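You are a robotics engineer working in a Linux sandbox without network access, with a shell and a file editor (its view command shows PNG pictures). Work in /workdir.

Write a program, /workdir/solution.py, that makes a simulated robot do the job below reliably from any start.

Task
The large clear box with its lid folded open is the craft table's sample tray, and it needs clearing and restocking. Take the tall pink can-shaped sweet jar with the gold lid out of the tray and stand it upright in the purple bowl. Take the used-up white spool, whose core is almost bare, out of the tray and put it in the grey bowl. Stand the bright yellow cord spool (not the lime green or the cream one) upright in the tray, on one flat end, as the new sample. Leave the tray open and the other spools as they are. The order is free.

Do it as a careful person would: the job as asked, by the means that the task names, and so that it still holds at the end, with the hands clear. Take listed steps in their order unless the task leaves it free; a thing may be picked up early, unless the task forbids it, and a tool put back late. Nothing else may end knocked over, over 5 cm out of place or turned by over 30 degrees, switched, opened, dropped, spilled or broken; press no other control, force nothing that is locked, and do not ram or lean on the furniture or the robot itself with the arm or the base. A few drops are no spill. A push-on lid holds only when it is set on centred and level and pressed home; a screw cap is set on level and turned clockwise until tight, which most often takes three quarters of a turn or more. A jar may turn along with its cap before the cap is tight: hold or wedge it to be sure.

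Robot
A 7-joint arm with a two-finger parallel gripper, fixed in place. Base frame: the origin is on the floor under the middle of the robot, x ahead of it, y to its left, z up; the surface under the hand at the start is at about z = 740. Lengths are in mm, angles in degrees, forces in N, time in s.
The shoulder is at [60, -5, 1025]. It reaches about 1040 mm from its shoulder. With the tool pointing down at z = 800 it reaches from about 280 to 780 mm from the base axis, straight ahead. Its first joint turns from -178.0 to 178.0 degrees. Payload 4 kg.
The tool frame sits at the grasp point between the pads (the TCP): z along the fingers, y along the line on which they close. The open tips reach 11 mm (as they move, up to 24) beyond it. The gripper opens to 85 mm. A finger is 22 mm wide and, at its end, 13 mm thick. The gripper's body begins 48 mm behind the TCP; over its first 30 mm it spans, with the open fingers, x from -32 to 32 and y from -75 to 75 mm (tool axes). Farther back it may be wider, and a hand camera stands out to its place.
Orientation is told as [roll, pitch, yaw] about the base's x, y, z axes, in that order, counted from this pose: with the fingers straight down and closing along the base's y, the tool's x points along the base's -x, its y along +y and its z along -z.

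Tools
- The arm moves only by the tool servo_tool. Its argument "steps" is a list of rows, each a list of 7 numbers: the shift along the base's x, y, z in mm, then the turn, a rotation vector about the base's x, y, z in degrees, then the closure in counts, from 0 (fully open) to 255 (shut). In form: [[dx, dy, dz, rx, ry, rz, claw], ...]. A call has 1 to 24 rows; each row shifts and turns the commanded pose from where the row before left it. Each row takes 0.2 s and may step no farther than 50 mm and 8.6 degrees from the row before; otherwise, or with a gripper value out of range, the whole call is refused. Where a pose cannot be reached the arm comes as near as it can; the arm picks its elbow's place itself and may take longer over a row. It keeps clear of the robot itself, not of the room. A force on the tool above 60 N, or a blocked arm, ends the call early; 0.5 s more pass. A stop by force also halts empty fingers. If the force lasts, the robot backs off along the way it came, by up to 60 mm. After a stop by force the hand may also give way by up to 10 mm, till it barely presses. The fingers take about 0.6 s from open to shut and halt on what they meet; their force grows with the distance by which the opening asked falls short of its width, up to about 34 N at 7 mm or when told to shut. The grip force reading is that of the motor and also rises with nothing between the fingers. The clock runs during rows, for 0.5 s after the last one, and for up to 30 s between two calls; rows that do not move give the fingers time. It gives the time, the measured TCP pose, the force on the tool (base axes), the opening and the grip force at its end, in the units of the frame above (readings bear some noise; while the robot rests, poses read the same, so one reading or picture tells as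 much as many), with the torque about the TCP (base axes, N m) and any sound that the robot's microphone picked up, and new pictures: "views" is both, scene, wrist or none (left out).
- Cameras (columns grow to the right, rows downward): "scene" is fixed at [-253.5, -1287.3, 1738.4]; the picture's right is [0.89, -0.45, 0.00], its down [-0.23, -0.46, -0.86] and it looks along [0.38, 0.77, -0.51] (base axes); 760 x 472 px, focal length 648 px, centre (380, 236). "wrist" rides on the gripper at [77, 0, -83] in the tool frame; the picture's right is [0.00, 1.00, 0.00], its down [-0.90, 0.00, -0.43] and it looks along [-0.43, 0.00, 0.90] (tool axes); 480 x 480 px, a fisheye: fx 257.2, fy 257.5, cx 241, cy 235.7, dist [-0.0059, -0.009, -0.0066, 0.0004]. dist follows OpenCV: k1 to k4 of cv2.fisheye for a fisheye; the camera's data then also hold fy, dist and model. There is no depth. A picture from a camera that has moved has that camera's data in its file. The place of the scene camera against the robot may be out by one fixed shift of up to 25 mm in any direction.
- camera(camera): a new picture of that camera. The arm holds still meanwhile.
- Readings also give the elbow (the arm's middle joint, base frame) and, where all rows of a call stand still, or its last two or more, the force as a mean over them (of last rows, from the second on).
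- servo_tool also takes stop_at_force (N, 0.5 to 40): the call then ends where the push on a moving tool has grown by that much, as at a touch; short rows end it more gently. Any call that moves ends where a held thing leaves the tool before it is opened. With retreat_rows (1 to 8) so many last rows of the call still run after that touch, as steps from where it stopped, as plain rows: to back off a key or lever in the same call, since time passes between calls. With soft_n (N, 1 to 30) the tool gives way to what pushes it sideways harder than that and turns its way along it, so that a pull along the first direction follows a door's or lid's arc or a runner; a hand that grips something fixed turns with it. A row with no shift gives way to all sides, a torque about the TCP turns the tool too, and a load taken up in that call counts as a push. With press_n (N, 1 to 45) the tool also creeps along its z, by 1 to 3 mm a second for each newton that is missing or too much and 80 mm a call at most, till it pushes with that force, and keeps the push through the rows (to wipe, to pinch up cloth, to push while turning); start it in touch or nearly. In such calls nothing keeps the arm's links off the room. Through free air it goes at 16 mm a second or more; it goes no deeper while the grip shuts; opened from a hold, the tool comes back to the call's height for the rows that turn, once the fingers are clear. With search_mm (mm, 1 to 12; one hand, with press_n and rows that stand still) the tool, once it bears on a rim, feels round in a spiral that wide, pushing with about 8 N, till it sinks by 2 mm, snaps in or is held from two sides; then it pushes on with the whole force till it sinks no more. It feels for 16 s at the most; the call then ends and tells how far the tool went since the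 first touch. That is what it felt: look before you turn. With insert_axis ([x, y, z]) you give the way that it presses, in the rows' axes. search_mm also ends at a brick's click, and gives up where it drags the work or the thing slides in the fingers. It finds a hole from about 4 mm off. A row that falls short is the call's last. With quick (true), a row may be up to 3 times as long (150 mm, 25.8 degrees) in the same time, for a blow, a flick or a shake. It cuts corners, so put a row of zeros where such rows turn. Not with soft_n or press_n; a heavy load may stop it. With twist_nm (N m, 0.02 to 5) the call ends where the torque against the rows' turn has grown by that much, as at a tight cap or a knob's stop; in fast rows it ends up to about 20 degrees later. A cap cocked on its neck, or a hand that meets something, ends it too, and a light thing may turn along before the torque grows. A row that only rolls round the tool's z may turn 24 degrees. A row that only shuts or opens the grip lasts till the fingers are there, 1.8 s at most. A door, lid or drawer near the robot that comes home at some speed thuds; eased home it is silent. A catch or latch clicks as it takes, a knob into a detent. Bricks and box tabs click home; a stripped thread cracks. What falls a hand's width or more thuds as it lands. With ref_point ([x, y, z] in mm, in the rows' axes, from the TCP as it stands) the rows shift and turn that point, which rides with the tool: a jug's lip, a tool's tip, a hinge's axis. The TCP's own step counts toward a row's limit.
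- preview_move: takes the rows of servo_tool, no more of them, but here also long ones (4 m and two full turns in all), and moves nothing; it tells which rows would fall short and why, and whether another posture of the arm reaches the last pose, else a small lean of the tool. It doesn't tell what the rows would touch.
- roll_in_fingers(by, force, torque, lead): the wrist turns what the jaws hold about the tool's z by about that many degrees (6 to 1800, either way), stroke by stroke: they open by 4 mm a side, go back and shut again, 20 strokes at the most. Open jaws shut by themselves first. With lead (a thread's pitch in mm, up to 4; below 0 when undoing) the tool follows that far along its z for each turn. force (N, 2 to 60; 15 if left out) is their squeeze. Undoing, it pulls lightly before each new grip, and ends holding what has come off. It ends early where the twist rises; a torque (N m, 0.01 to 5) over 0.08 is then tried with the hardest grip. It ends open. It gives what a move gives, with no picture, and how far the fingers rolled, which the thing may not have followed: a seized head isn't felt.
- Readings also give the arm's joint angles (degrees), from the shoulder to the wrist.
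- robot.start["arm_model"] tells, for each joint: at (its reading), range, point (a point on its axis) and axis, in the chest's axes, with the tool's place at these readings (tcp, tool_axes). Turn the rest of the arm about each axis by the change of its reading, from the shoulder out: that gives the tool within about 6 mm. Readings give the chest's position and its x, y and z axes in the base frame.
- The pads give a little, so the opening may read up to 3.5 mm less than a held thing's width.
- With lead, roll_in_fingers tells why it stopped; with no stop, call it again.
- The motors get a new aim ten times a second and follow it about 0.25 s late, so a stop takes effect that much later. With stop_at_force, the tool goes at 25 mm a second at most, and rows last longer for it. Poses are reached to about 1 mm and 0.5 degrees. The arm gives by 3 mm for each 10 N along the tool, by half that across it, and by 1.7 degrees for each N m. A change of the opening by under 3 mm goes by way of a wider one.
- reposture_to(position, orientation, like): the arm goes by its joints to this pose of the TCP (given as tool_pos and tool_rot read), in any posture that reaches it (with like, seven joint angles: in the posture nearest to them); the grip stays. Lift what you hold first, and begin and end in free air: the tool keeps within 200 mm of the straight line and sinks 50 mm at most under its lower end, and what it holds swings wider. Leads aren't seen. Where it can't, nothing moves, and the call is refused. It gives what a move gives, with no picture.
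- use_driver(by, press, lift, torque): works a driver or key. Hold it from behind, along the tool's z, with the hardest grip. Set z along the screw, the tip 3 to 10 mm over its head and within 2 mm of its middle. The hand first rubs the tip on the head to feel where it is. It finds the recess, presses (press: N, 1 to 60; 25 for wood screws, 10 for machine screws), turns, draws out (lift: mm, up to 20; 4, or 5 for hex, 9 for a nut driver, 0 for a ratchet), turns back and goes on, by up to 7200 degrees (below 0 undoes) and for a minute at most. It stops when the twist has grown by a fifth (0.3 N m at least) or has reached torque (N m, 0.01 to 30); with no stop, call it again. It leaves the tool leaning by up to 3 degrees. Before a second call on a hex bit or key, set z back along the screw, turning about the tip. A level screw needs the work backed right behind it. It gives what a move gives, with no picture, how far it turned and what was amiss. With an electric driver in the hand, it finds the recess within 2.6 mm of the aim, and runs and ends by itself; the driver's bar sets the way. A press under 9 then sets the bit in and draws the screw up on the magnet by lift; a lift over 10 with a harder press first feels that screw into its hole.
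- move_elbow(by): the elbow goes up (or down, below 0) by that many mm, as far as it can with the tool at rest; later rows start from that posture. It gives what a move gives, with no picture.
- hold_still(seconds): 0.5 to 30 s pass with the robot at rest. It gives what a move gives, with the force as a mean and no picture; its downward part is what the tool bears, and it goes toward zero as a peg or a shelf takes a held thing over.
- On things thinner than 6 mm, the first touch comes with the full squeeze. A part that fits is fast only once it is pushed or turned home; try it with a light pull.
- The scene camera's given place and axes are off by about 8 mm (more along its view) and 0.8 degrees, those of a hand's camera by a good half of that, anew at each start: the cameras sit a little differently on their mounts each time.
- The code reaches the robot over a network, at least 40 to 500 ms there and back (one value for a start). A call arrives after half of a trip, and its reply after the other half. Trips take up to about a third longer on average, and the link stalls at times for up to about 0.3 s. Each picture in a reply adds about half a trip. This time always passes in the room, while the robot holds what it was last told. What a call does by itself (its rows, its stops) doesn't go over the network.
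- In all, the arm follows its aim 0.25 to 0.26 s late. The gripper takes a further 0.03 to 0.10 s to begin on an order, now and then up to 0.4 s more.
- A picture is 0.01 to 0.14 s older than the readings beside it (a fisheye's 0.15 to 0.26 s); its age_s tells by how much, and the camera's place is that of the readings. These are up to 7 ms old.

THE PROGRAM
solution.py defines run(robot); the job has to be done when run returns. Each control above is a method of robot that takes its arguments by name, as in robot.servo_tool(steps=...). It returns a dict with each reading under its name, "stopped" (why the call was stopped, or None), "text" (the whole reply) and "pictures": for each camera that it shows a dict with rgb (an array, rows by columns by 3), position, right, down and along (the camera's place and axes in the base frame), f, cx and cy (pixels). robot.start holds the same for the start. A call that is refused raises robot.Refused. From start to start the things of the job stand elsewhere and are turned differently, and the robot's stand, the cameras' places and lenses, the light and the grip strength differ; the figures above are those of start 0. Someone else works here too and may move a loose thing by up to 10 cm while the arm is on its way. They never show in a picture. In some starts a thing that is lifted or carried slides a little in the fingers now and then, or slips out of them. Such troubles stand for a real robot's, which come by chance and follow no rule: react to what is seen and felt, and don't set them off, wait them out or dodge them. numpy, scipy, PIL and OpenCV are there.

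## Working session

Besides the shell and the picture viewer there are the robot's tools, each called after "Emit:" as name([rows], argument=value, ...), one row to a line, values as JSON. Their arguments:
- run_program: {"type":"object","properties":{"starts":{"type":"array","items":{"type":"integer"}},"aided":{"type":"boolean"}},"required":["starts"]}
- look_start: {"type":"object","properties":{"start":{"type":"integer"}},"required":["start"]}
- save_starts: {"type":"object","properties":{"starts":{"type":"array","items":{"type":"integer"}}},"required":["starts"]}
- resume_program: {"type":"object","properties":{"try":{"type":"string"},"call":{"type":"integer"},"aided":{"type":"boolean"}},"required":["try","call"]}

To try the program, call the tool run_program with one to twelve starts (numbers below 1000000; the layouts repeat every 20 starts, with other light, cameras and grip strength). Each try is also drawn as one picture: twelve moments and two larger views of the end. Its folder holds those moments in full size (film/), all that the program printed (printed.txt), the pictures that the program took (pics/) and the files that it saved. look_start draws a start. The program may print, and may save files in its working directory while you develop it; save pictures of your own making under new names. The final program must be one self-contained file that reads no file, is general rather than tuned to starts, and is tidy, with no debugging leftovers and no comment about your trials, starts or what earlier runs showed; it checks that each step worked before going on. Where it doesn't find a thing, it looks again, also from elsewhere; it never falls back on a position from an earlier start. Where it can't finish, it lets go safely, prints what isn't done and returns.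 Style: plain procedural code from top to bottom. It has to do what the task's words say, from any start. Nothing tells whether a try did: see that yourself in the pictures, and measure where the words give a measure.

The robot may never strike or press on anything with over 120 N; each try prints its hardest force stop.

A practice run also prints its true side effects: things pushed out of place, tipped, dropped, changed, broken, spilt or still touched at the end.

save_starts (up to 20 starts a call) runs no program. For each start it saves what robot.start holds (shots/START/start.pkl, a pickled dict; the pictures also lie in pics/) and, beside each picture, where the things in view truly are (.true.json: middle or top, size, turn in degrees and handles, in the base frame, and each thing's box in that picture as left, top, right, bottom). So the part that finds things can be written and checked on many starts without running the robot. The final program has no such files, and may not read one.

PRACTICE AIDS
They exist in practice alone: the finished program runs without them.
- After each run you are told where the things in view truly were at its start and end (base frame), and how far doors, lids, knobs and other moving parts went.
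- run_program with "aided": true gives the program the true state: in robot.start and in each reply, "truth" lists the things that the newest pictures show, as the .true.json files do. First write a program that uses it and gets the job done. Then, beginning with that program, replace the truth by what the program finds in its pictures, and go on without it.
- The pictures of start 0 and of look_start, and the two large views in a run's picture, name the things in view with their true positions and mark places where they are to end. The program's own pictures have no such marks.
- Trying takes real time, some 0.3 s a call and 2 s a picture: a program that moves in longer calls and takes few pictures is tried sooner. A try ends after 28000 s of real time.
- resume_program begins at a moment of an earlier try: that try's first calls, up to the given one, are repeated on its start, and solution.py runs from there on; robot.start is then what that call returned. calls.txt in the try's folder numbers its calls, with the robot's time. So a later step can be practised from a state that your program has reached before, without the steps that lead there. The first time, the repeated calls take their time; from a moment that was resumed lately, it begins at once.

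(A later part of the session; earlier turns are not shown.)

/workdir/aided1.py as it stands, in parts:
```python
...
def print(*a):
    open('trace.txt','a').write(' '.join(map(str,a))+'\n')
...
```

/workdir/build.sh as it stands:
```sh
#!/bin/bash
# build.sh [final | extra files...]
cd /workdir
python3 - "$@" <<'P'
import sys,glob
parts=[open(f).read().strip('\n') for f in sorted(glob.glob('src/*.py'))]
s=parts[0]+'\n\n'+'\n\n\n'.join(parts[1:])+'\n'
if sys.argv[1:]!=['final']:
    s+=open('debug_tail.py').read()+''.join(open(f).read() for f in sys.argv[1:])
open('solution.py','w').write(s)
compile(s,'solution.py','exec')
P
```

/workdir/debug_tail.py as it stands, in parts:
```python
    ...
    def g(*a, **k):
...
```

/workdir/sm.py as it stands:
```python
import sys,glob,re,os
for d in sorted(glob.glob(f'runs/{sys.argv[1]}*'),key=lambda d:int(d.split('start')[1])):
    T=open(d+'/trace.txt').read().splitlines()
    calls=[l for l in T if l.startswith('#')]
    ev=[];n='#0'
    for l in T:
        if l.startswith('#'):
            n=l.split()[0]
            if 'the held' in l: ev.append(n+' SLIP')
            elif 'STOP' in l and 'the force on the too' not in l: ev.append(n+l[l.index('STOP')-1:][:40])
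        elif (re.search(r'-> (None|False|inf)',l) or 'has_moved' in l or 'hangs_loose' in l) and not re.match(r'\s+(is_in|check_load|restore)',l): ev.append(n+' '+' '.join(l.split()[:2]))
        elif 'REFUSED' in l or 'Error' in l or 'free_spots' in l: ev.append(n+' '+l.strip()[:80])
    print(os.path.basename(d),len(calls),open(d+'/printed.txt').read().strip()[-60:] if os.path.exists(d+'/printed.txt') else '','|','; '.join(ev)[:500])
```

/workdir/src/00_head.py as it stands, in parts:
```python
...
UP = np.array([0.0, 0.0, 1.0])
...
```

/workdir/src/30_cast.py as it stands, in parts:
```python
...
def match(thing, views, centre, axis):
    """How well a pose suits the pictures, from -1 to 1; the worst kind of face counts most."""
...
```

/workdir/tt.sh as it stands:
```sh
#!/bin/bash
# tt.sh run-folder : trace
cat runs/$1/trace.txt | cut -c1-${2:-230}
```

Emit:
run_program(starts=[20,21,22,23,24,25,26,27,28,29,30,33], aided=true)

```text
start 20: the program ran to its end; ended at 270 s after 57 calls; force stops 0; side effects: none; picture: runs/018_start20/film.png
truly, at the start (base frame, mm): sealed fruit drop jar middle [320.0, 93.0, 807.0], turned -90.0 degrees; kit bowl middle [387.0, 242.0, 765.0], turned -16.0 degrees; used-up cord spool middle [320.0, 17.0, 765.0], turned -90.0 degrees; slop bowl middle [400.0, -343.0, 770.0], turned 71.0 degrees; cord spool middle [882.0, 165.0, 808.0], turned -90.0 degrees; card box middle [320.0, 60.0, 758.0], turned -90.0 degrees; second jig outer clip lever middle [595.0, -10.0, 829.0], turned to -2.0 degrees (shut -2.0, open 24.0); letter clip middle [612.0, -5.0, 839.0], turned 15.0 degrees; card box lid middle [432.0, 60.0, 783.0], turned to 170.0 degrees (shut 0.0, open 170.0); bracelet jig middle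 [696.0, 18.0, 784.0], turned 15.0 degrees; workshop card middle [600.0, -260.0, 740.0], turned -85.0 degrees; second jig sliding post middle [727.0, 27.0, 784.0], slid to 0.0 (shut 0.0, open 140.0); second jig inner clip lever middle [781.0, 41.0, 829.0], turned to -2.0 degrees (shut -2.0, open 24.0); letter clip middle [798.0, 45.0, 839.0], turned 15.0 degrees; rubber stamp middle [730.0, -270.0, 775.0], turned -84.0 degrees
truly, at the end (base frame, mm): sealed fruit drop jar middle [385.0, 241.0, 809.0], turned -90.0 degrees; kit bowl middle [387.0, 242.0, 765.0], turned -16.0 degrees; used-up cord spool middle [400.0, -342.0, 767.0], turned -90.0 degrees; slop bowl middle [400.0, -343.0, 770.0], turned 71.0 degrees; cord spool middle [321.0, 60.0, 765.0], turned -146.0 degrees; card box middle [320.0, 60.0, 758.0], turned -90.0 degrees; workshop card middle [585.0, -400.0, 740.0], turned -97.0 degrees; spare clip lever middle [591.0, -528.0, 752.0], turned to -35.0 degrees (shut -35.0, open 24.0); workshop card middle [600.0, -260.0, 740.0], turned -85.0 degrees; letter clip middle [597.0, -539.0, 762.0], turned -65.0 degrees; dial middle [560.0, -620.0, 788.0], turned to 0.0 degrees (shut 0.0, open 355.0); session timer middle [560.0, -620.0, 757.0], turned -90.0 degrees; pencil middle [690.0, -410.0, 744.0], turned -82.0 degrees
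truly, parts that move: second jig outer clip lever turns from -2 (shut) to 24 (open) degrees: -2 at the start, -2 to -2 on the way, -2 at the end; card box lid turns from 0 (shut) to 170 (open) degrees: 170 at the start, 170 to 170 on the way, 170 at the end; second jig sliding post slides from 0 (shut) to 140 (open) mm: 0 at the start, 0 to 0 on the way, 0 at the end; second jig inner clip lever turns from -2 (shut) to 24 (open) degrees: -2 at the start, -2 to -2 on the way, -2 at the end; second jig wing nut turns from 0 (shut) to 180 (open) degrees: 0 at the start, 0 to 0 on the way, 0 at the end; first jig outer clip lever turns from -2 (shut) to 24 (open) degrees: -2 at the start, -2 to -2 on the way, -2 at the end; first jig sliding post slides from 0 (shut) to 140 (open) mm: 0 at the start, 0 to 0 on the way, 0 at the end; red pliers arm turns from 0 (shut) to 10 (open) degrees: -0 at the start, -0 to -0 on the way, -0 at the end
Done: the tray is cleared and restocked.

start 21: the program ran to its end; ended at 276 s after 61 calls; force stops 0; side effects: none; picture: runs/018_start21/film.png
truly, at the start (base frame, mm): sealed fruit drop jar middle [320.0, 43.0, 807.0], turned -90.0 degrees; kit bowl middle [375.0, 335.0, 765.0], turned 80.0 degrees; used-up cord spool middle [320.0, -33.0, 765.0], turned -90.0 degrees; slop bowl middle [455.0, -350.0, 770.0], turned 97.0 degrees; cord spool middle [882.0, 115.0, 808.0], turned -90.0 degrees; card box middle [320.0, 10.0, 758.0], turned -90.0 degrees; card box lid middle [431.0, 10.0, 783.0], turned to 170.0 degrees (shut 0.0, open 170.0); second jig outer clip lever middle [595.0, -60.0, 829.0], turned to -2.0 degrees (shut -2.0, open 24.0); letter clip middle [612.0, -55.0, 839.0], turned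 15.0 degrees; first jig outer clip lever middle [641.0, 390.0, 829.0], turned to -2.0 degrees (shut -2.0, open 24.0); letter clip middle [655.0, 380.0, 839.0], turned -34.0 degrees; complex bracelet instruction sheet middle [670.0, 148.0, 740.0]; simple bracelet instruction sheet middle [670.0, 151.0, 740.0]
truly, at the end (base frame, mm): sealed fruit drop jar middle [375.0, 331.0, 809.0], turned -89.0 degrees; kit bowl middle [375.0, 335.0, 765.0], turned 80.0 degrees; used-up cord spool middle [453.0, -352.0, 767.0], turned -92.0 degrees; slop bowl middle [455.0, -350.0, 770.0], turned 96.0 degrees; cord spool middle [321.0, 9.0, 765.0], turned 54.0 degrees; card box middle [320.0, 10.0, 758.0], turned -90.0 degrees; workshop card middle [585.0, -450.0, 740.0], turned -97.0 degrees; workshop card middle [600.0, -310.0, 740.0], turned -85.0 degrees; spare clip lever middle [591.0, -577.0, 752.0], turned to -35.0 degrees (shut -35.0, open 24.0); letter clip middle [597.0, -589.0, 762.0], turned -65.0 degrees; dial middle [560.0, -670.0, 788.0], turned to 0.0 degrees (shut 0.0, open 355.0); pencil middle [690.0, -460.0, 744.0], turned -82.0 degrees; session timer middle [560.0, -670.0, 757.0], turned -90.0 degrees; second jig outer clip lever middle [595.0, -60.0, 829.0], turned to -2.0 degrees (shut -2.0, open 24.0); rubber stamp middle [730.0, -320.0, 775.0], turned -84.0 degrees; card box lid middle [432.0, 10.0, 783.0], turned to 170.0 degrees (shut 0.0, open 170.0)
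truly, parts that move: card box lid turns from 0 (shut) to 170 (open) degrees: 170 at the start, 170 to 170 on the way, 170 at the end; second jig outer clip lever turns from -2 (shut) to 24 (open) degrees: -2 at the start, -2 to -2 on the way, -2 at the end; first jig outer clip lever turns from -2 (shut) to 24 (open) degrees: -2 at the start, -2 to -2 on the way, -2 at the end; second jig sliding post slides from 0 (shut) to 140 (open) mm: 0 at the start, 0 to 0 on the way, 0 at the end; second jig inner clip lever turns from -2 (shut) to 24 (open) degrees: -2 at the start, -2 to -2 on the way, -2 at the end; second jig wing nut turns from 0 (shut) to 180 (open) degrees: 0 at the start, 0 to 0 on the way, 0 at the end; first jig sliding post slides from 0 (shut) to 140 (open) mm: 0 at the start, 0 to 0 on the way, 0 at the end; first jig inner clip lever turns from -2 (shut) to 24 (open) degrees: -2 at the start, -2 to -2 on the way, -2 at the end
Done: the tray is cleared and restocked.

start 22: the program ran to its end; ended at 288 s after 59 calls; force stops 0; side effects: none; picture: runs/018_start22/film.png
truly, at the start (base frame, mm): sealed fruit drop jar middle [320.0, 93.0, 807.0], turned -90.0 degrees; kit bowl middle [393.0, 454.0, 765.0], turned -16.0 degrees; used-up cord spool middle [320.0, 17.0, 765.0], turned -90.0 degrees; slop bowl middle [271.0, -229.0, 770.0], turned -87.0 degrees; cord spool middle [882.0, 165.0, 808.0], turned -90.0 degrees; card box middle [320.0, 60.0, 758.0], turned -90.0 degrees; card box lid middle [432.0, 60.0, 783.0], turned to 170.0 degrees (shut 0.0, open 170.0); second jig outer clip lever middle [595.0, -10.0, 829.0], turned to -2.0 degrees (shut -2.0, open 24.0); letter clip middle [612.0, -5.0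, 839.0], turned 15.0 degrees; bracelet jig middle [696.0, 18.0, 784.0], turned 15.0 degrees; second jig sliding post middle [727.0, 27.0, 784.0], slid to 0.0 (shut 0.0, open 140.0); second jig inner clip lever middle [781.0, 41.0, 829.0], turned to -2.0 degrees (shut -2.0, open 24.0)
truly, at the end (base frame, mm): sealed fruit drop jar middle [393.0, 455.0, 809.0], turned -90.0 degrees; kit bowl middle [393.0, 454.0, 765.0], turned -16.0 degrees; used-up cord spool middle [271.0, -228.0, 767.0], turned -90.0 degrees; slop bowl middle [271.0, -229.0, 770.0], turned -87.0 degrees; cord spool middle [321.0, 59.0, 765.0], turned -146.0 degrees; card box middle [320.0, 60.0, 758.0], turned -90.0 degrees
truly, parts that move: card box lid turns from 0 (shut) to 170 (open) degrees: 170 at the start, 170 to 170 on the way, 170 at the end; second jig outer clip lever turns from -2 (shut) to 24 (open) degrees: -2 at the start, -2 to -2 on the way, -2 at the end; second jig sliding post slides from 0 (shut) to 140 (open) mm: 0 at the start, 0 to 0 on the way, 0 at the end; second jig inner clip lever turns from -2 (shut) to 24 (open) degrees: -2 at the start, -2 to -2 on the way, -2 at the end; second jig wing nut turns from 0 (shut) to 180 (open) degrees: 0 at the start, 0 to 0 on the way, 0 at the end; first jig outer clip lever turns from -2 (shut) to 24 (open) degrees: -2 at the start, -2 to -2 on the way, -2 at the end; first jig sliding post slides from 0 (shut) to 140 (open) mm: 0 at the start, 0 to 0 on the way, 0 at the end; red pliers arm turns from 0 (shut) to 10 (open) degrees: -0 at the start, -0 to -0 on the way, -0 at the end
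Done: the tray is cleared and restocked.

start 23: the program ran to its end; ended at 266 s after 62 calls; force stops 0; side effects: none; picture: runs/018_start23/film.png
truly, at the start (base frame, mm): sealed fruit drop jar middle [320.0, 93.0, 807.0], turned -90.0 degrees; kit bowl middle [395.0, 560.0, 765.0], turned -107.0 degrees; used-up cord spool middle [320.0, 17.0, 765.0], turned -90.0 degrees; slop bowl middle [331.0, -315.0, 770.0], turned 100.0 degrees; cord spool middle [882.0, 165.0, 808.0], turned -90.0 degrees; card box middle [320.0, 60.0, 758.0], turned -90.0 degrees; workshop card middle [600.0, -260.0, 740.0], turned -85.0 degrees; workshop card middle [585.0, -400.0, 740.0], turned -97.0 degrees; second jig outer clip lever middle [595.0, -10.0, 829.0], turned to -2.0 degrees (shut -2.0, open 24.0); letter clip middle [612.0, -5.0, 839.0], turned 15.0 degrees; rubber stamp middle [730.0, -270.0, 775.0], turned -84.0 degrees; pencil middle [690.0, -410.0, 744.0], turned -82.0 degrees; spare clip lever middle [591.0, -528.0, 752.0], turned to -35.0 degrees (shut -35.0, open 24.0); letter clip middle [597.0, -539.0, 762.0], turned -65.0 degrees; card box lid middle [432.0, 60.0, 783.0], turned to 170.0 degrees (shut 0.0, open 170.0); pendant press lever middle [778.0, -580.0, 1021.0], turned to -0.0 degrees (shut 0.0, open 17.0)
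truly, at the end (base frame, mm): sealed fruit drop jar middle [396.0, 560.0, 809.0], turned -90.0 degrees; kit bowl middle [395.0, 560.0, 765.0], turned -107.0 degrees; used-up cord spool middle [332.0, -314.0, 767.0], turned -90.0 degrees; slop bowl middle [331.0, -315.0, 770.0], turned 100.0 degrees; cord spool middle [320.0, 60.0, 765.0], turned -155.0 degrees; card box middle [320.0, 60.0, 758.0], turned -90.0 degrees; workshop card middle [585.0, -400.0, 740.0], turned -97.0 degrees; workshop card middle [600.0, -260.0, 740.0], turned -85.0 degrees
truly, parts that move: second jig outer clip lever turns from -2 (shut) to 24 (open) degrees: -2 at the start, -2 to -2 on the way, -2 at the end; spare clip lever turns from -35 (shut) to 24 (open) degrees: -35 at the start, -35 to -35 on the way, -35 at the end; card box lid turns from 0 (shut) to 170 (open) degrees: 170 at the start, 170 to 170 on the way, 170 at the end; pendant press lever turns from 0 (shut) to 17 (open) degrees: -0 at the start, -0 to -0 on the way, -0 at the end; second jig sliding post slides from 0 (shut) to 140 (open) mm: 0 at the start, 0 to 0 on the way, 0 at the end; second jig inner clip lever turns from -2 (shut) to 24 (open) degrees: -2 at the start, -2 to -2 on the way, -2 at the end; second jig wing nut turns from 0 (shut) to 180 (open) degrees: 0 at the start, 0 to 0 on the way, 0 at the end; first jig outer clip lever turns from -2 (shut) to 24 (open) degrees: -2 at the start, -2 to -2 on the way, -2 at the end
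Done: the tray is cleared and restocked.

start 24: the program ran to its end; ended at 245 s after 54 calls; force stops 0; side effects: none; picture: runs/018_start24/film.png
truly, at the start (base frame, mm): sealed fruit drop jar middle [320.0, 93.0, 807.0], turned -90.0 degrees; kit bowl middle [357.0, 293.0, 765.0], turned 173.0 degrees; used-up cord spool middle [320.0, 17.0, 765.0], turned -90.0 degrees; slop bowl middle [378.0, -194.0, 770.0], turned 45.0 degrees; cord spool middle [882.0, 165.0, 808.0], turned -90.0 degrees; card box middle [320.0, 60.0, 758.0], turned -90.0 degrees; second jig outer clip lever middle [595.0, -10.0, 829.0], turned to -2.0 degrees (shut -2.0, open 24.0); card box lid middle [431.0, 60.0, 783.0], turned to 170.0 degrees (shut 0.0, open 170.0); letter clip middle [612.0, -5.0, 839.0], turned 15.0 degrees; bracelet jig middle [696.0, 19.0, 784.0], turned 15.0 degrees; second jig sliding post middle [727.0, 27.0, 784.0], slid to 0.0 (shut 0.0, open 140.0); second jig inner clip lever middle [781.0, 41.0, 829.0], turned to -2.0 degrees (shut -2.0, open 24.0); second jig wing nut middle [755.0, 35.0, 787.0], turned to 0.0 degrees (shut 0.0, open 180.0); complex bracelet instruction sheet middle [670.0, 198.0, 740.0]; simple bracelet instruction sheet middle [670.0, 201.0, 740.0]; letter clip middle [798.0, 45.0, 839.0], turned 15.0 degrees
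truly, at the end (base frame, mm): sealed fruit drop jar middle [357.0, 295.0, 809.0], turned -90.0 degrees; kit bowl middle [357.0, 293.0, 765.0], turned 173.0 degrees; used-up cord spool middle [378.0, -193.0, 767.0], turned -77.0 degrees; slop bowl middle [378.0, -194.0, 770.0], turned 45.0 degrees; cord spool middle [319.0, 60.0, 765.0], turned -159.0 degrees; card box middle [320.0, 60.0, 758.0], turned -90.0 degrees; workshop card middle [600.0, -260.0, 740.0], turned -85.0 degrees; workshop card middle [585.0, -400.0, 740.0], turned -97.0 degrees; card box lid middle [431.0, 60.0, 783.0], turned to 170.0 degrees (shut 0.0, open 170.0); second jig outer clip lever middle [595.0, -10.0, 829.0], turned to -2.0 degrees (shut -2.0, open 24.0); letter clip middle [612.0, -5.0, 839.0], turned 15.0 degrees; spare clip lever middle [591.0, -527.0, 752.0], turned to -35.0 degrees (shut -35.0, open 24.0)
truly, parts that move: second jig outer clip lever turns from -2 (shut) to 24 (open) degrees: -2 at the start, -2 to -2 on the way, -2 at the end; card box lid turns from 0 (shut) to 170 (open) degrees: 170 at the start, 170 to 170 on the way, 170 at the end; second jig sliding post slides from 0 (shut) to 140 (open) mm: 0 at the start, 0 to 0 on the way, 0 at the end; second jig inner clip lever turns from -2 (shut) to 24 (open) degrees: -2 at the start, -2 to -2 on the way, -2 at the end; second jig wing nut turns from 0 (shut) to 180 (open) degrees: 0 at the start, 0 to 0 on the way, 0 at the end; first jig outer clip lever turns from -2 (shut) to 24 (open) degrees: -2 at the start, -2 to -2 on the way, -2 at the end; first jig sliding post slides from 0 (shut) to 140 (open) mm: 0 at the start, 0 to 0 on the way, 0 at the end; red pliers arm turns from 0 (shut) to 10 (open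) degrees: -0 at the start, -0 to -0 on the way, -0 at the end
Done: the tray is cleared and restocked.

start 25: the program ran to its end; ended at 248 s after 56 calls; force stops 0; side effects: none; picture: runs/018_start25/film.png
truly, at the start (base frame, mm): sealed fruit drop jar middle [320.0, 93.0, 807.0], turned -90.0 degrees; kit bowl middle [389.0, 385.0, 765.0], turned -163.0 degrees; used-up cord spool middle [320.0, 17.0, 765.0], turned -90.0 degrees; slop bowl middle [397.0, -132.0, 770.0], turned -100.0 degrees; cord spool middle [882.0, 165.0, 808.0], turned -90.0 degrees; card box middle [320.0, 60.0, 758.0], turned -90.0 degrees; workshop card middle [600.0, -260.0, 740.0], turned -85.0 degrees; workshop card middle [585.0, -400.0, 740.0], turned -97.0 degrees; second jig outer clip lever middle [595.0, -10.0, 829.0], turned to -2.0 degrees (shut -2.0, open 24.0); rubber stamp middle [730.0, -270.0, 775.0], turned -84.0 degrees; pencil middle [690.0, -410.0, 744.0], turned -82.0 degrees; spare clip lever middle [591.0, -528.0, 752.0], turned to -35.0 degrees (shut -35.0, open 24.0); letter clip middle [612.0, -5.0, 839.0], turned 15.0 degrees; letter clip middle [597.0, -539.0, 762.0], turned -65.0 degrees; dial middle [560.0, -620.0, 788.0], turned to 0.0 degrees (shut 0.0, open 355.0); card box lid middle [432.0, 60.0, 783.0], turned to 170.0 degrees (shut 0.0, open 170.0)
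truly, at the end (base frame, mm): sealed fruit drop jar middle [389.0, 386.0, 809.0], turned -91.0 degrees; kit bowl middle [389.0, 385.0, 765.0], turned -163.0 degrees; used-up cord spool middle [397.0, -130.0, 767.0], turned -92.0 degrees; slop bowl middle [397.0, -132.0, 770.0], turned -100.0 degrees; cord spool middle [321.0, 59.0, 765.0], turned -156.0 degrees; card box middle [320.0, 60.0, 758.0], turned -90.0 degrees; card box lid middle [432.0, 60.0, 783.0], turned to 170.0 degrees (shut 0.0, open 170.0); workshop card middle [600.0, -260.0, 740.0], turned -85.0 degrees; second jig outer clip lever middle [595.0, -10.0, 829.0], turned to -2.0 degrees (shut -2.0, open 24.0); letter clip middle [612.0, -5.0, 839.0], turned 15.0 degrees; workshop card middle [585.0, -400.0, 740.0], turned -97.0 degrees; rubber stamp middle [730.0, -270.0, 775.0], turned -84.0 degrees; bracelet jig middle [696.0, 18.0, 784.0], turned 15.0 degrees; pencil middle [690.0, -410.0, 744.0], turned -82.0 degrees
truly, parts that move: second jig outer clip lever turns from -2 (shut) to 24 (open) degrees: -2 at the start, -2 to -2 on the way, -2 at the end; spare clip lever turns from -35 (shut) to 24 (open) degrees: -35 at the start, -35 to -35 on the way, -35 at the end; dial turns from 0 (shut) to 355 (open) degrees: 0 at the start, 0 to 0 on the way, 0 at the end; card box lid turns from 0 (shut) to 170 (open) degrees: 170 at the start, 170 to 170 on the way, 170 at the end; second jig sliding post slides from 0 (shut) to 140 (open) mm: 0 at the start, 0 to 0 on the way, 0 at the end; second jig inner clip lever turns from -2 (shut) to 24 (open) degrees: -2 at the start, -2 to -2 on the way, -2 at the end; second jig wing nut turns from 0 (shut) to 180 (open) degrees: 0 at the start,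 0 to 0 on the way, 0 at the end; first jig outer clip lever turns from -2 (shut) to 24 (open) degrees: -2 at the start, -2 to -2 on the way, -2 at the end
Done: the tray is cleared and restocked.

start 26: the program ran to its end; ended at 243 s after 54 calls; force stops 0; side effects: none; picture: runs/018_start26/film.png
truly, at the start (base frame, mm): sealed fruit drop jar middle [320.0, 43.0, 807.0], turned -90.0 degrees; kit bowl middle [271.0, 233.0, 765.0], turned 102.0 degrees; used-up cord spool middle [320.0, -33.0, 765.0], turned -90.0 degrees; slop bowl middle [299.0, -223.0, 770.0], turned -16.0 degrees; cord spool middle [882.0, 115.0, 808.0], turned -90.0 degrees; card box middle [320.0, 10.0, 758.0], turned -90.0 degrees; first jig outer clip lever middle [641.0, 390.0, 829.0], turned to -2.0 degrees (shut -2.0, open 24.0); orange braided sample middle [533.0, 461.0, 742.0]; letter clip middle [655.0, 380.0, 839.0], turned -34.0 degrees; card box lid middle [431.0, 10.0, 783.0], turned to 170.0 degrees (shut 0.0, open 170.0); red pliers arm middle [557.0, 554.0, 745.0], turned to -0.0 degrees (shut 0.0, open 10.0); braid bracelet instruction sheet middle [673.0, 204.0, 741.0]; mini pliers middle [564.0, 574.0, 744.0], turned 10.0 degrees; bracelet jig middle [728.0, 331.0, 784.0], turned -34.0 degrees
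truly, at the end (base frame, mm): sealed fruit drop jar middle [271.0, 231.0, 809.0], turned -90.0 degrees; kit bowl middle [271.0, 233.0, 765.0], turned 102.0 degrees; used-up cord spool middle [299.0, -222.0, 767.0], turned -90.0 degrees; slop bowl middle [299.0, -223.0, 770.0], turned -16.0 degrees; cord spool middle [322.0, 11.0, 765.0], turned 63.0 degrees; card box middle [320.0, 10.0, 758.0], turned -90.0 degrees; card box lid middle [432.0, 10.0, 783.0], turned to 170.0 degrees (shut 0.0, open 170.0); workshop card middle [600.0, -310.0, 740.0], turned -85.0 degrees; second jig outer clip lever middle [595.0, -60.0, 829.0], turned to -2.0 degrees (shut -2.0, open 24.0)
truly, parts that move: first jig outer clip lever turns from -2 (shut) to 24 (open) degrees: -2 at the start, -2 to -2 on the way, -2 at the end; card box lid turns from 0 (shut) to 170 (open) degrees: 170 at the start, 170 to 170 on the way, 170 at the end; red pliers arm turns from 0 (shut) to 10 (open) degrees: -0 at the start, -0 to -0 on the way, -0 at the end; second jig outer clip lever turns from -2 (shut) to 24 (open) degrees: -2 at the start, -2 to -2 on the way, -2 at the end; second jig sliding post slides from 0 (shut) to 140 (open) mm: 0 at the start, 0 to 0 on the way, 0 at the end; second jig inner clip lever turns from -2 (shut) to 24 (open) degrees: -2 at the start, -2 to -2 on the way, -2 at the end; second jig wing nut turns from 0 (shut) to 180 (open) degrees: 0 at the start, 0 to 0 on the way, 0 at the end; first jig sliding post slides from 0 (shut) to 140 (open) mm: 0 at the start, 0 to 0 on the way, 0 at the end
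Done: the tray is cleared and restocked.

start 27: the program ran to its end; ended at 280 s after 65 calls; force stops 0; side effects: none; picture: runs/018_start27/film.png
truly, at the start (base frame, mm): sealed fruit drop jar middle [320.0, 93.0, 807.0], turned -90.0 degrees; kit bowl middle [389.0, 486.0, 765.0], turned 129.0 degrees; used-up cord spool middle [320.0, 17.0, 765.0], turned -90.0 degrees; slop bowl middle [414.0, -269.0, 770.0], turned 77.0 degrees; cord spool middle [882.0, 165.0, 808.0], turned -90.0 degrees; card box middle [320.0, 60.0, 758.0], turned -90.0 degrees; second jig outer clip lever middle [595.0, -10.0, 829.0], turned to -2.0 degrees (shut -2.0, open 24.0); letter clip middle [612.0, -5.0, 839.0], turned 15.0 degrees; workshop card middle [600.0, -260.0, 740.0], turned -85.0 degrees; workshop card middle [585.0, -400.0, 740.0], turned -97.0 degrees; card box lid middle [432.0, 60.0, 783.0], turned to 170.0 degrees (shut 0.0, open 170.0); rubber stamp middle [730.0, -270.0, 775.0], turned -84.0 degrees; bracelet jig middle [696.0, 18.0, 784.0], turned 15.0 degrees; pencil middle [690.0, -410.0, 744.0], turned -82.0 degrees
truly, at the end (base frame, mm): sealed fruit drop jar middle [389.0, 484.0, 809.0], turned -90.0 degrees; kit bowl middle [389.0, 486.0, 765.0], turned 129.0 degrees; used-up cord spool middle [415.0, -268.0, 767.0], turned -102.0 degrees; slop bowl middle [414.0, -269.0, 770.0], turned 77.0 degrees; cord spool middle [319.0, 62.0, 765.0], turned -156.0 degrees; card box middle [320.0, 60.0, 758.0], turned -90.0 degrees; workshop card middle [585.0, -400.0, 740.0], turned -97.0 degrees; workshop card middle [600.0, -260.0, 740.0], turned -85.0 degrees; spare clip lever middle [591.0, -528.0, 752.0], turned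 to -35.0 degrees (shut -35.0, open 24.0); letter clip middle [597.0, -539.0, 762.0], turned -65.0 degrees; dial middle [560.0, -620.0, 788.0], turned to 0.0 degrees (shut 0.0, open 355.0); pencil middle [690.0, -410.0, 744.0], turned -82.0 degrees; session timer middle [560.0, -620.0, 757.0], turned -90.0 degrees; second jig outer clip lever middle [595.0, -10.0, 829.0], turned to -2.0 degrees (shut -2.0, open 24.0); card box lid middle [432.0, 60.0, 783.0], turned to 170.0 degrees (shut 0.0, open 170.0); letter clip middle [612.0, -5.0, 839.0], turned 15.0 degrees
truly, parts that move: second jig outer clip lever turns from -2 (shut) to 24 (open) degrees: -2 at the start, -2 to -2 on the way, -2 at the end; card box lid turns from 0 (shut) to 170 (open) degrees: 170 at the start, 170 to 170 on the way, 170 at the end; second jig sliding post slides from 0 (shut) to 140 (open) mm: 0 at the start, 0 to 0 on the way, 0 at the end; second jig inner clip lever turns from -2 (shut) to 24 (open) degrees: -2 at the start, -2 to -2 on the way, -2 at the end; second jig wing nut turns from 0 (shut) to 180 (open) degrees: 0 at the start, 0 to 0 on the way, 0 at the end; first jig outer clip lever turns from -2 (shut) to 24 (open) degrees: -2 at the start, -2 to -2 on the way, -2 at the end; first jig sliding post slides from 0 (shut) to 140 (open) mm: 0 at the start, 0 to 0 on the way, 0 at the end; red pliers arm turns from 0 (shut) to 10 (open) degrees: -0 at the start, -0 to -0 on the way, -0 at the end
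Done: the tray is cleared and restocked.

start 28: the program ran to its end; ended at 306 s after 65 calls; force stops 0; side effects: none; picture: runs/018_start28/film.png
truly, at the start (base frame, mm): sealed fruit drop jar middle [320.0, 93.0, 807.0], turned -90.0 degrees; kit bowl middle [324.0, 434.0, 765.0], turned 22.0 degrees; used-up cord spool middle [320.0, 17.0, 765.0], turned -90.0 degrees; slop bowl middle [439.0, -234.0, 770.0], turned -35.0 degrees; cord spool middle [882.0, 165.0, 808.0], turned -90.0 degrees; card box middle [320.0, 60.0, 758.0], turned -90.0 degrees; first jig outer clip lever middle [641.0, 440.0, 829.0], turned to -2.0 degrees (shut -2.0, open 24.0); card box lid middle [432.0, 60.0, 783.0], turned to 170.0 degrees (shut 0.0, open 170.0); letter clip middle [656.0, 430.0, 839.0], turned -34.0 degrees; orange braided sample middle [533.0, 511.0, 742.0]
truly, at the end (base frame, mm): sealed fruit drop jar middle [324.0, 434.0, 809.0], turned -90.0 degrees; kit bowl middle [324.0, 434.0, 765.0], turned 22.0 degrees; used-up cord spool middle [440.0, -239.0, 767.0], turned -80.0 degrees; slop bowl middle [439.0, -238.0, 770.0], turned -35.0 degrees; cord spool middle [322.0, 58.0, 765.0], turned -147.0 degrees; card box middle [320.0, 60.0, 758.0], turned -90.0 degrees; workshop card middle [600.0, -260.0, 740.0], turned -85.0 degrees; workshop card middle [585.0, -400.0, 740.0], turned -97.0 degrees; spare clip lever middle [591.0, -528.0, 752.0], turned to -35.0 degrees (shut -35.0, open 24.0); letter clip middle [597.0, -539.0, 762.0], turned -65.0 degrees; second jig outer clip lever middle [595.0, -10.0, 829.0], turned to -2.0 degrees (shut -2.0, open 24.0); pencil middle [690.0, -410.0, 744.0], turned -82.0 degrees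; letter clip middle [612.0, -5.0, 839.0], turned 15.0 degrees; card box lid middle [432.0, 60.0, 783.0], turned to 170.0 degrees (shut 0.0, open 170.0); dial middle [560.0, -620.0, 788.0], turned to 0.0 degrees (shut 0.0, open 355.0); rubber stamp middle [730.0, -270.0, 775.0], turned -84.0 degrees
truly, parts that move: first jig outer clip lever turns from -2 (shut) to 24 (open) degrees: -2 at the start, -2 to -2 on the way, -2 at the end; card box lid turns from 0 (shut) to 170 (open) degrees: 170 at the start, 170 to 170 on the way, 170 at the end; second jig outer clip lever turns from -2 (shut) to 24 (open) degrees: -2 at the start, -2 to -2 on the way, -2 at the end; second jig sliding post slides from 0 (shut) to 140 (open) mm: 0 at the start, 0 to 0 on the way, 0 at the end; second jig inner clip lever turns from -2 (shut) to 24 (open) degrees: -2 at the start, -2 to -2 on the way, -2 at the end; second jig wing nut turns from 0 (shut) to 180 (open) degrees: 0 at the start, 0 to 0 on the way, 0 at the end; first jig sliding post slides from 0 (shut) to 140 (open) mm: 0 at the start, 0 to 0 on the way, 0 at the end; red pliers arm turns from 0 (shut) to 10 (open) degrees: -0 at the start, -0 to -0 on the way, -0 at the end
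Done: the tray is cleared and restocked.

start 29: the program ran to its end; ended at 294 s after 63 calls; force stops 0; side effects: none; picture: runs/018_start29/film.png
truly, at the start (base frame, mm): sealed fruit drop jar middle [320.0, 93.0, 807.0], turned -90.0 degrees; kit bowl middle [264.0, 307.0, 765.0], turned 18.0 degrees; used-up cord spool middle [320.0, 17.0, 765.0], turned -90.0 degrees; slop bowl middle [259.0, -287.0, 770.0], turned -102.0 degrees; cord spool middle [882.0, 165.0, 808.0], turned -90.0 degrees; card box middle [320.0, 60.0, 758.0], turned -90.0 degrees; card box lid middle [432.0, 60.0, 783.0], turned to 170.0 degrees (shut 0.0, open 170.0); second jig outer clip lever middle [595.0, -10.0, 829.0], turned to -2.0 degrees (shut -2.0, open 24.0); letter clip middle [612.0, -5.0, 839.0], turned 15.0 degrees
truly, at the end (base frame, mm): sealed fruit drop jar middle [263.0, 305.0, 809.0], turned -90.0 degrees; kit bowl middle [264.0, 307.0, 765.0], turned 18.0 degrees; used-up cord spool middle [259.0, -287.0, 767.0], turned -155.0 degrees; slop bowl middle [259.0, -287.0, 770.0], turned -102.0 degrees; cord spool middle [318.0, 59.0, 765.0], turned -147.0 degrees; card box middle [320.0, 60.0, 758.0], turned -90.0 degrees
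truly, parts that move: card box lid turns from 0 (shut) to 170 (open) degrees: 170 at the start, 170 to 170 on the way, 170 at the end; second jig outer clip lever turns from -2 (shut) to 24 (open) degrees: -2 at the start, -2 to -2 on the way, -2 at the end; second jig sliding post slides from 0 (shut) to 140 (open) mm: 0 at the start, 0 to 0 on the way, 0 at the end; second jig inner clip lever turns from -2 (shut) to 24 (open) degrees: -2 at the start, -2 to -2 on the way, -2 at the end; second jig wing nut turns from 0 (shut) to 180 (open) degrees: 0 at the start, 0 to 0 on the way, 0 at the end; first jig outer clip lever turns from -2 (shut) to 24 (open) degrees: -2 at the start, -2 to -2 on the way, -2 at the end; first jig sliding post slides from 0 (shut) to 140 (open) mm: 0 at the start, 0 to 0 on the way, 0 at the end; red pliers arm turns from 0 (shut) to 10 (open) degrees: -0 at the start, -0 to -0 on the way, -0 at the end
Done: the tray is cleared and restocked.

start 30: the program ran to its end; ended at 281 s after 64 calls; force stops 0; side effects: none; picture: runs/018_start30/film.png
truly, at the start (base frame, mm): sealed fruit drop jar middle [320.0, 143.0, 807.0], turned -90.0 degrees; kit bowl middle [387.0, 332.0, 765.0], turned 177.0 degrees; used-up cord spool middle [320.0, 67.0, 765.0], turned -90.0 degrees; slop bowl middle [441.0, -161.0, 770.0], turned 45.0 degrees; cord spool middle [882.0, 215.0, 808.0], turned -90.0 degrees; card box middle [320.0, 110.0, 758.0], turned -90.0 degrees; card box lid middle [432.0, 110.0, 783.0], turned to 170.0 degrees (shut 0.0, open 170.0); second jig outer clip lever middle [595.0, 40.0, 829.0], turned to -2.0 degrees (shut -2.0, open 24.0); letter clip middle [612.0, 45.0, 839.0], turned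 15.0 degrees; bracelet jig middle [697.0, 68.0, 784.0], turned 15.0 degrees; second jig sliding post middle [727.0, 77.0, 784.0], slid to 0.0 (shut 0.0, open 140.0); second jig inner clip lever middle [781.0, 91.0, 829.0], turned to -2.0 degrees (shut -2.0, open 24.0); second jig wing nut middle [755.0, 84.0, 787.0], turned to 0.0 degrees (shut 0.0, open 180.0); complex bracelet instruction sheet middle [670.0, 248.0, 740.0]; simple bracelet instruction sheet middle [670.0, 251.0, 740.0]; letter clip middle [798.0, 95.0, 839.0], turned 15.0 degrees
truly, at the end (base frame, mm): sealed fruit drop jar middle [386.0, 331.0, 809.0], turned -87.0 degrees; kit bowl middle [387.0, 332.0, 765.0], turned 177.0 degrees; used-up cord spool middle [442.0, -161.0, 767.0], turned -90.0 degrees; slop bowl middle [441.0, -161.0, 770.0], turned 45.0 degrees; cord spool middle [318.0, 113.0, 765.0], turned -121.0 degrees; card box middle [320.0, 110.0, 758.0], turned -90.0 degrees; workshop card middle [600.0, -210.0, 740.0], turned -85.0 degrees; workshop card middle [585.0, -350.0, 740.0], turned -97.0 degrees; second jig outer clip lever middle [595.0, 40.0, 829.0], turned to -2.0 degrees (shut -2.0, open 24.0); spare clip lever middle [591.0, -478.0, 752.0], turned to -35.0 degrees (shut -35.0, open 24.0); letter clip middle [612.0, 45.0, 839.0], turned 15.0 degrees; letter clip middle [597.0, -489.0, 762.0], turned -65.0 degrees; pencil middle [690.0, -360.0, 744.0], turned -82.0 degrees; rubber stamp middle [730.0, -220.0, 775.0], turned -84.0 degrees; card box lid middle [432.0, 110.0, 783.0], turned to 170.0 degrees (shut 0.0, open 170.0); dial middle [560.0, -570.0, 788.0], turned to 0.0 degrees (shut 0.0, open 355.0)
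truly, parts that move: card box lid turns from 0 (shut) to 170 (open) degrees: 170 at the start, 170 to 170 on the way, 170 at the end; second jig outer clip lever turns from -2 (shut) to 24 (open) degrees: -2 at the start, -2 to -2 on the way, -2 at the end; second jig sliding post slides from 0 (shut) to 140 (open) mm: 0 at the start, 0 to 0 on the way, 0 at the end; second jig inner clip lever turns from -2 (shut) to 24 (open) degrees: -2 at the start, -2 to -2 on the way, -2 at the end; second jig wing nut turns from 0 (shut) to 180 (open) degrees: 0 at the start, 0 to 0 on the way, 0 at the end; spare clip lever turns from -35 (shut) to 24 (open) degrees: -35 at the start, -35 to -35 on the way, -35 at the end; first jig outer clip lever turns from -2 (shut) to 24 (open) degrees: -2 at the start, -2 to -2 on the way, -2 at the end; first jig inner clip lever turns from -2 (shut) to 24 (open) degrees: -2 at the start, -2 to -2 on the way, -2 at the end
Done: the tray is cleared and restocked.

start 33: the program ran to its end; ended at 276 s after 60 calls; force stops 0; side effects: none; picture: runs/018_start33/film.png
truly, at the start (base frame, mm): sealed fruit drop jar middle [320.0, 43.0, 807.0], turned -90.0 degrees; kit bowl middle [264.0, 248.0, 765.0], turned -12.0 degrees; used-up cord spool middle [320.0, -33.0, 765.0], turned -90.0 degrees; slop bowl middle [431.0, -415.0, 770.0], turned -12.0 degrees; cord spool middle [882.0, 115.0, 808.0], turned -90.0 degrees; card box middle [320.0, 10.0, 758.0], turned -90.0 degrees; first jig outer clip lever middle [641.0, 390.0, 829.0], turned to -2.0 degrees (shut -2.0, open 24.0); card box lid middle [431.0, 10.0, 783.0], turned to 170.0 degrees (shut 0.0, open 170.0); letter clip middle [656.0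, 380.0, 839.0], turned -34.0 degrees
truly, at the end (base frame, mm): sealed fruit drop jar middle [263.0, 248.0, 809.0], turned -90.0 degrees; kit bowl middle [264.0, 248.0, 765.0], turned -12.0 degrees; used-up cord spool middle [436.0, -421.0, 767.0], turned -139.0 degrees; slop bowl middle [431.0, -414.0, 770.0], turned -12.0 degrees; cord spool middle [319.0, 13.0, 765.0], turned 70.0 degrees; card box middle [320.0, 10.0, 758.0], turned -90.0 degrees; workshop card middle [585.0, -450.0, 740.0], turned -97.0 degrees; workshop card middle [600.0, -310.0, 740.0], turned -85.0 degrees; spare clip lever middle [591.0, -578.0, 752.0], turned to -35.0 degrees (shut -35.0, open 24.0); letter clip middle [597.0, -589.0, 762.0], turned -65.0 degrees; dial middle [560.0, -670.0, 788.0], turned to 0.0 degrees (shut 0.0, open 355.0); session timer middle [560.0, -670.0, 757.0], turned -90.0 degrees; pencil middle [690.0, -460.0, 744.0], turned -82.0 degrees
truly, parts that move: first jig outer clip lever turns from -2 (shut) to 24 (open) degrees: -2 at the start, -2 to -2 on the way, -2 at the end; card box lid turns from 0 (shut) to 170 (open) degrees: 170 at the start, 170 to 170 on the way, 170 at the end; second jig outer clip lever turns from -2 (shut) to 24 (open) degrees: -2 at the start, -2 to -2 on the way, -2 at the end; second jig sliding post slides from 0 (shut) to 140 (open) mm: 0 at the start, 0 to 0 on the way, 0 at the end; second jig inner clip lever turns from -2 (shut) to 24 (open) degrees: -2 at the start, -2 to -2 on the way, -2 at the end; second jig wing nut turns from 0 (shut) to 180 (open) degrees: 0 at the start, 0 to 0 on the way, 0 at the end; first jig sliding post slides from 0 (shut) to 140 (open) mm: 0 at the start, 0 to 0 on the way, 0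 at the end; first jig inner clip lever turns from -2 (shut) to 24 (open) degrees: -2 at the start, -2 to -2 on the way, -2 at the end
Done: the tray is cleared and restocked.
```

```bash
cd /workdir && python3 sm.py 018; ./tt.sh 018_start28 130 | sed -n '/^#22/,/^#42/p' | grep -vE "check_load" | cut -c1-120; ./tt.sh 018_start33 130 | sed -n '/^#22/,/^#40/p' | grep -vE "check_load"| cut -c1-120
```

```text
018_start20 58 Done: the tray is cleared and restocked. | #26P find grey
018_start21 62 Done: the tray is cleared and restocked. | #25P has_moved used-up; #25P pick used-up
018_start22 60 Done: the tray is cleared and restocked. | 
018_start23 63 Done: the tray is cleared and restocked. | 
018_start24 55 Done: the tray is cleared and restocked. | 
018_start25 57 Done: the tray is cleared and restocked. | 
018_start26 55 Done: the tray is cleared and restocked. | 
018_start27 66 Done: the tray is cleared and restocked. | #26P has_moved used-up; #26P pick used-up
018_start28 66 Done: the tray is cleared and restocked. | #29P SLIP
018_start29 64 Done: the tray is cleared and restocked. | #23P has_moved used-up; #23P pick used-up
018_start30 65 Done: the tray is cleared and restocked. | #11P hangs_loose ->; #11P free_spots sweet -> ([549,-47,743],[289,463,743],[339,-37,743],[619,-67,743])
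018_start33 61 Done: the tray is cleared and restocked. | #22P has_moved used-up; #22P pick used-up
#22P  373,342,938 0,9,-121 g85   
  find sweet -> {[324,433,813] UP 0.78}  
  find purple -> {[324,433,769] UP 0.96}  
  is_in sweet purple -> True  
  move_into sweet purple -> True  [29s]
#23P  301,105,939 0,0,-176 g85   
#24P  312,-74,939 0,0,-176 g85   
  find used-up -> {[320,16,768] UP 0.89}  
  find tray -> {0.00 1.96 [320,60,762]}  
  is_in used-up grey -> False  
  plan_grasp used-up grey -> {([320,16,782],rpy[0, 0, -90]) UP}  
#25P  320,18,831 0,0,-90 g65   
#26P  320,18,783 0,0,-90 g65   
#27  320,18,784 0,0,-90 g49   
  pick used-up grey -> {[-1,0,16] [-0.0,0.0,-1.0]}  
  plan_set_down  -> {([439,-233,786],rpy[0, 0, -90]) 133.73}  
#28P  320,17,844 0,0,-90 g49    |used-up 320,16,825 t0
  plan_set_down  -> {([439,-233,786],rpy[0, 0, -90]) 134.67}  
#29P  381,-112,858 0,0,-90 g0 STOP row 7: the held thing left th   |used-up 434,-143,763 t0
#30  390,-64,904 0,0,-150 g0   
#31P  398,-24,939 0,0,161 g85   
#32P  337,-193,940 0,0,161 g85   
  find used-up -> {[433,-143,767] UP 0.76}  
  find grey -> {[438,-234,774] UP 0.97}  
  plan_grasp used-up grey -> {([433,-143,781],rpy[0, 0, 96]) UP}  
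  is_in used-up grey -> False  
  plan_grasp used-up grey -> {([433,-143,781],rpy[0, 0, 96]) UP}  
#33P  435,-144,829 0,0,96 g65   
#34P  434,-143,781 0,0,96 g65   
#35  434,-143,782 0,0,96 g48   
  pick used-up grey -> {[0,0,15] [0.0,-0.0,-1.0]}  
  plan_set_down  -> {([438,-234,786],rpy[0, 0, 116]) 137.97}  
#36P  434,-145,869 0,0,96 g48    |used-up 434,-144,850 t0 |slop 439,-238,770 t0
  find grey -> {[438,-237,774] UP 0.97}  
  plan_set_down  -> {([438,-237,786],rpy[0, 0, 116]) 139.83}  
#37P  439,-238,869 0,0,116 g48    |used-up 439,-237,850 t0
  find grey -> {[438,-239,774] UP 0.97}  
  plan_set_down  -> {([438,-238,786],rpy[0, 0, 116]) 139.23}  
#38  440,-239,786 0,0,116 g48 STOP row 19: the force on the tool   |used-up 439,-238,767 t0
#39  440,-240,786 0,0,116 g65   
#40  449,-204,879 0,1,128 g65   
#41P  464,-149,938 0,3,148 g86   
#42P  368,-301,938 0,3,148 g86   
#22P  321,-35,829 0,0,90 g65    |used-up 304,20,765 t0
  has_moved used-up -> True  
  pick used-up grey -> None  
#23  320,11,884 0,0,132 g65   
#24P  318,55,937 0,0,173 g85   
#25P  295,-124,937 0,0,173 g85   
  find used-up -> {[304,19,767] UP 0.87}  
  find tray -> {0.00 1.89 [320,9,760]}  
  is_in used-up grey -> False  
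  plan_grasp used-up grey -> {([304,19,781],rpy[0, 12, -18]) UP}  
#26  305,-5,848 0,10,-44 g65   
#27P  307,16,831 0,12,-18 g65   
#28P  307,17,779 0,12,-18 g65   
#29  308,17,780 0,12,-18 g48   
  pick used-up grey -> {[1,0,14] [0.2,-0.0,-0.98]}  
  plan_set_down  -> {([431,-415,788],rpy[0, -3, -128]) 137.95}  
#30P  307,17,812 0,12,-18 g48    |used-up 303,19,797 t0
  plan_set_down  -> {([431,-415,788],rpy[0, -3, -128]) 138.60}  
#31P  346,-117,836 0,7,-52 g48    |used-up 344,-115,820 t5
  plan_set_down  -> {([431,-415,789],rpy[0, -8, -72]) 136.70}  
#32P  388,-252,827 0,0,-61 g48    |used-up 387,-251,812 t11
  plan_set_down  -> {([432,-416,787],rpy[0, 1, -71]) 133.95}  
#33P  436,-419,867 0,1,-71 g48    |used-up 435,-418,852 t11
  find grey -> {[432,-414,772] UP 0.97}  
  plan_set_down  -> {([432,-416,787],rpy[0, 1, -71]) 134.86}  
#34  436,-419,786 0,1,-71 g48 STOP row 19: the force on the tool   |used-up 435,-418,771 t10
#35  435,-419,786 0,1,-71 g65    |used-up 436,-421,767 t0
#36  376,-419,863 0,8,-148 g65   
#37P  317,-419,936 0,15,132 g85   
#38P  450,-299,936 0,15,132 g85   
  find used-up -> {[435,-421,769] UP 0.91}  
  find grey -> {[430,-414,772] UP 0.95}  
  is_in used-up grey -> True  
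  move_into used-up grey -> True  [25s]
#39P  730,6,938 0,36,-172 g85   
#40P  705,183,936 0,36,-172 g85   
```

```bash
cd /workdir && ./build.sh final && wc -l solution.py && awk 'length>120{print FILENAME": "FNR": "length": "$0}' solution.py; python3 - <<'P'
import ast,re
s=open('/workdir/solution.py').read();t=ast.parse(s)
names=[n.name for n in t.body if isinstance(n,ast.FunctionDef)]+[x.id for n in t.body if isinstance(n,ast.Assign) for tg in n.targets for x in ast.walk(tg) if isinstance(x,ast.Name)]
print('unused:',[n for n in names if len(re.findall(r'\b'+n+r'\b',s))<2])
for f in [n for n in t.body if isinstance(n,ast.FunctionDef)]:
    st={x.id for x in ast.walk(f) if isinstance(x,ast.Name) and isinstance(x.ctx,ast.Store)}|{a.arg for a in f.args.args}
    ld={x.id for x in ast.walk(f) if isinstance(x,ast.Name) and isinstance(x.ctx,ast.Load)}
    if st-ld-{'_'}: print(f.name,st-ld)
for k in re.findall(r'view\["(\w+)"\] =',s): 
    if s.count(f'"{k}"')<2: print('layer unused',k)
P
python3 -m pyflakes solution.py 2>&1 | head; grep -n "open(\|print(\|truth\|pickle" solution.py
```

```text
1372 solution.py
solution.py: 435: 121:     score = cv2.filter2D(mosaic(views, "white", grid)[0], -1, (ring / ring.sum() - bore / bore.sum()).astype(np.float32))
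solution.py: 468: 121:     rough = [scored(thing, views, *fit(thing, views, np.append(seed[:2], z), heading(way), level * 0.4 * thing["radius"],
solution.py: 703: 121:                            TRAY["length"] + TRAY["lid_rise"] * (0.25 + 0.75 * ramp(xy[..., 0], half[0], 3 * half[0])), 0)
solution.py: 889: 130:             cost = ((1.1 if lean < 50 else 0.6) * rank + 0.25 * lift + 0.03 * abs(tilt) + 0.03 * later + 0.25 * max(later - 50, 0)
unused: ['run']
evidence {'axes'}
python3.13: No module named pyflakes
1372:    print("Not done: " + "; ".join(left.values()) + "." if left else "Done: the tray is cleared and restocked.")
```

```bash
cd /workdir && python3 - <<'P'
import glob,re,collections,numpy as np
S=collections.defaultdict(list)
for f in sorted(glob.glob('runs/01[678]*/trace.txt')):
    n=0;d=f.split('/')[1]
    if d in('016_start11','016_start19'): continue
    for l in open(f):
        m=re.match(r'#(\d+)',l)
        if m: n=int(m[1]);g=int(re.search(r' g(\d+)',l)[1])
        m=re.match(r'\s+find (\S+) -> \{\[.*\] (?:UP|\[.*\]) (\S+)\}',l) or re.match(r'\s+find (tray) -> \{\S+ (\S+)',l)
        if m: S[m[1],'survey' if n<=5 else 'held' if g<75 else 'close'].append((float(m[2]),d[4:]+f'#{n}'))
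        m=re.match(r'\s+calibrate\s+-> (\d+)',l)
        if m: S['cal',''].append((int(m[1]),d))
for k,v in sorted(S.items()):
    v.sort();print(k,len(v),'median',v[len(v)//2][0],'low',v[:4])
P
```

```text
('cal', '') 26 median 440 low [(253, '018_start21'), (257, '018_start26'), (274, '017_start2'), (279, '018_start29')]
('grey', 'close') 59 median 0.95 low [(0.87, 'start21#60'), (0.88, 'start17#21'), (0.88, 'start21#40'), (0.88, 'start31#62')]
('grey', 'held') 48 median 0.97 low [(0.81, 'start22#30'), (0.84, 'start25#27'), (0.85, 'start10#27'), (0.87, 'start11#35')]
('grey', 'survey') 26 median 0.89 low [(0.8, 'start21#5'), (0.81, 'start22#5'), (0.84, 'start15#5'), (0.84, 'start27#5')]
('purple', 'close') 62 median 0.95 low [(0.58, 'start20#50'), (0.63, 'start17#49'), (0.64, 'start20#52'), (0.86, 'start15#7')]
('purple', 'held') 105 median 0.97 low [(0.84, 'start33#12'), (0.89, 'start17#11'), (0.89, 'start26#12'), (0.91, 'start21#15')]
('purple', 'survey') 26 median 0.77 low [(0.65, 'start17#5'), (0.67, 'start23#5'), (0.7, 'start33#5'), (0.71, 'start2#5')]
('sweet', 'close') 83 median 0.82 low [(0.75, 'start20#7'), (0.77, 'start20#50'), (0.77, 'start25#21'), (0.78, 'start14#20')]
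('sweet', 'survey') 26 median 0.77 low [(0.72, 'start16#5'), (0.72, 'start20#5'), (0.72, 'start3#5'), (0.74, 'start19#5')]
('tray', 'close') 90 median 1.94 low [(1.28, 'start20#54'), (1.49, 'start20#18'), (1.5, 'start17#51'), (1.55, 'start28#7')]
('tray', 'held') 56 median 1.87 low [(0.8, 'start19#58'), (1.2, 'start20#42'), (1.24, 'start29#49'), (1.26, 'start16#42')]
('tray', 'survey') 26 median 1.19 low [(0.66, 'start19#5'), (0.75, 'start33#5'), (0.78, 'start14#5'), (0.8, 'start26#5')]
('used-up', 'close') 115 median 0.9 low [(0.69, 'start19#38'), (0.72, 'start19#32'), (0.76, 'start28#32'), (0.81, 'start22#36')]
('used-up', 'survey') 26 median 0.66 low [(0.56, 'start9#5'), (0.57, 'start33#5'), (0.57, 'start39#5'), (0.6, 'start17#5')]
('yellow', 'close') 55 median 0.86 low [(0.6, 'start22#38'), (0.74, 'start26#36'), (0.77, 'start10#35'), (0.79, 'start20#54')]
('yellow', 'survey') 26 median 0.53 low [(0.31, 'start22#5'), (0.42, 'start27#5'), (0.43, 'start10#5'), (0.43, 'start31#5')]
```

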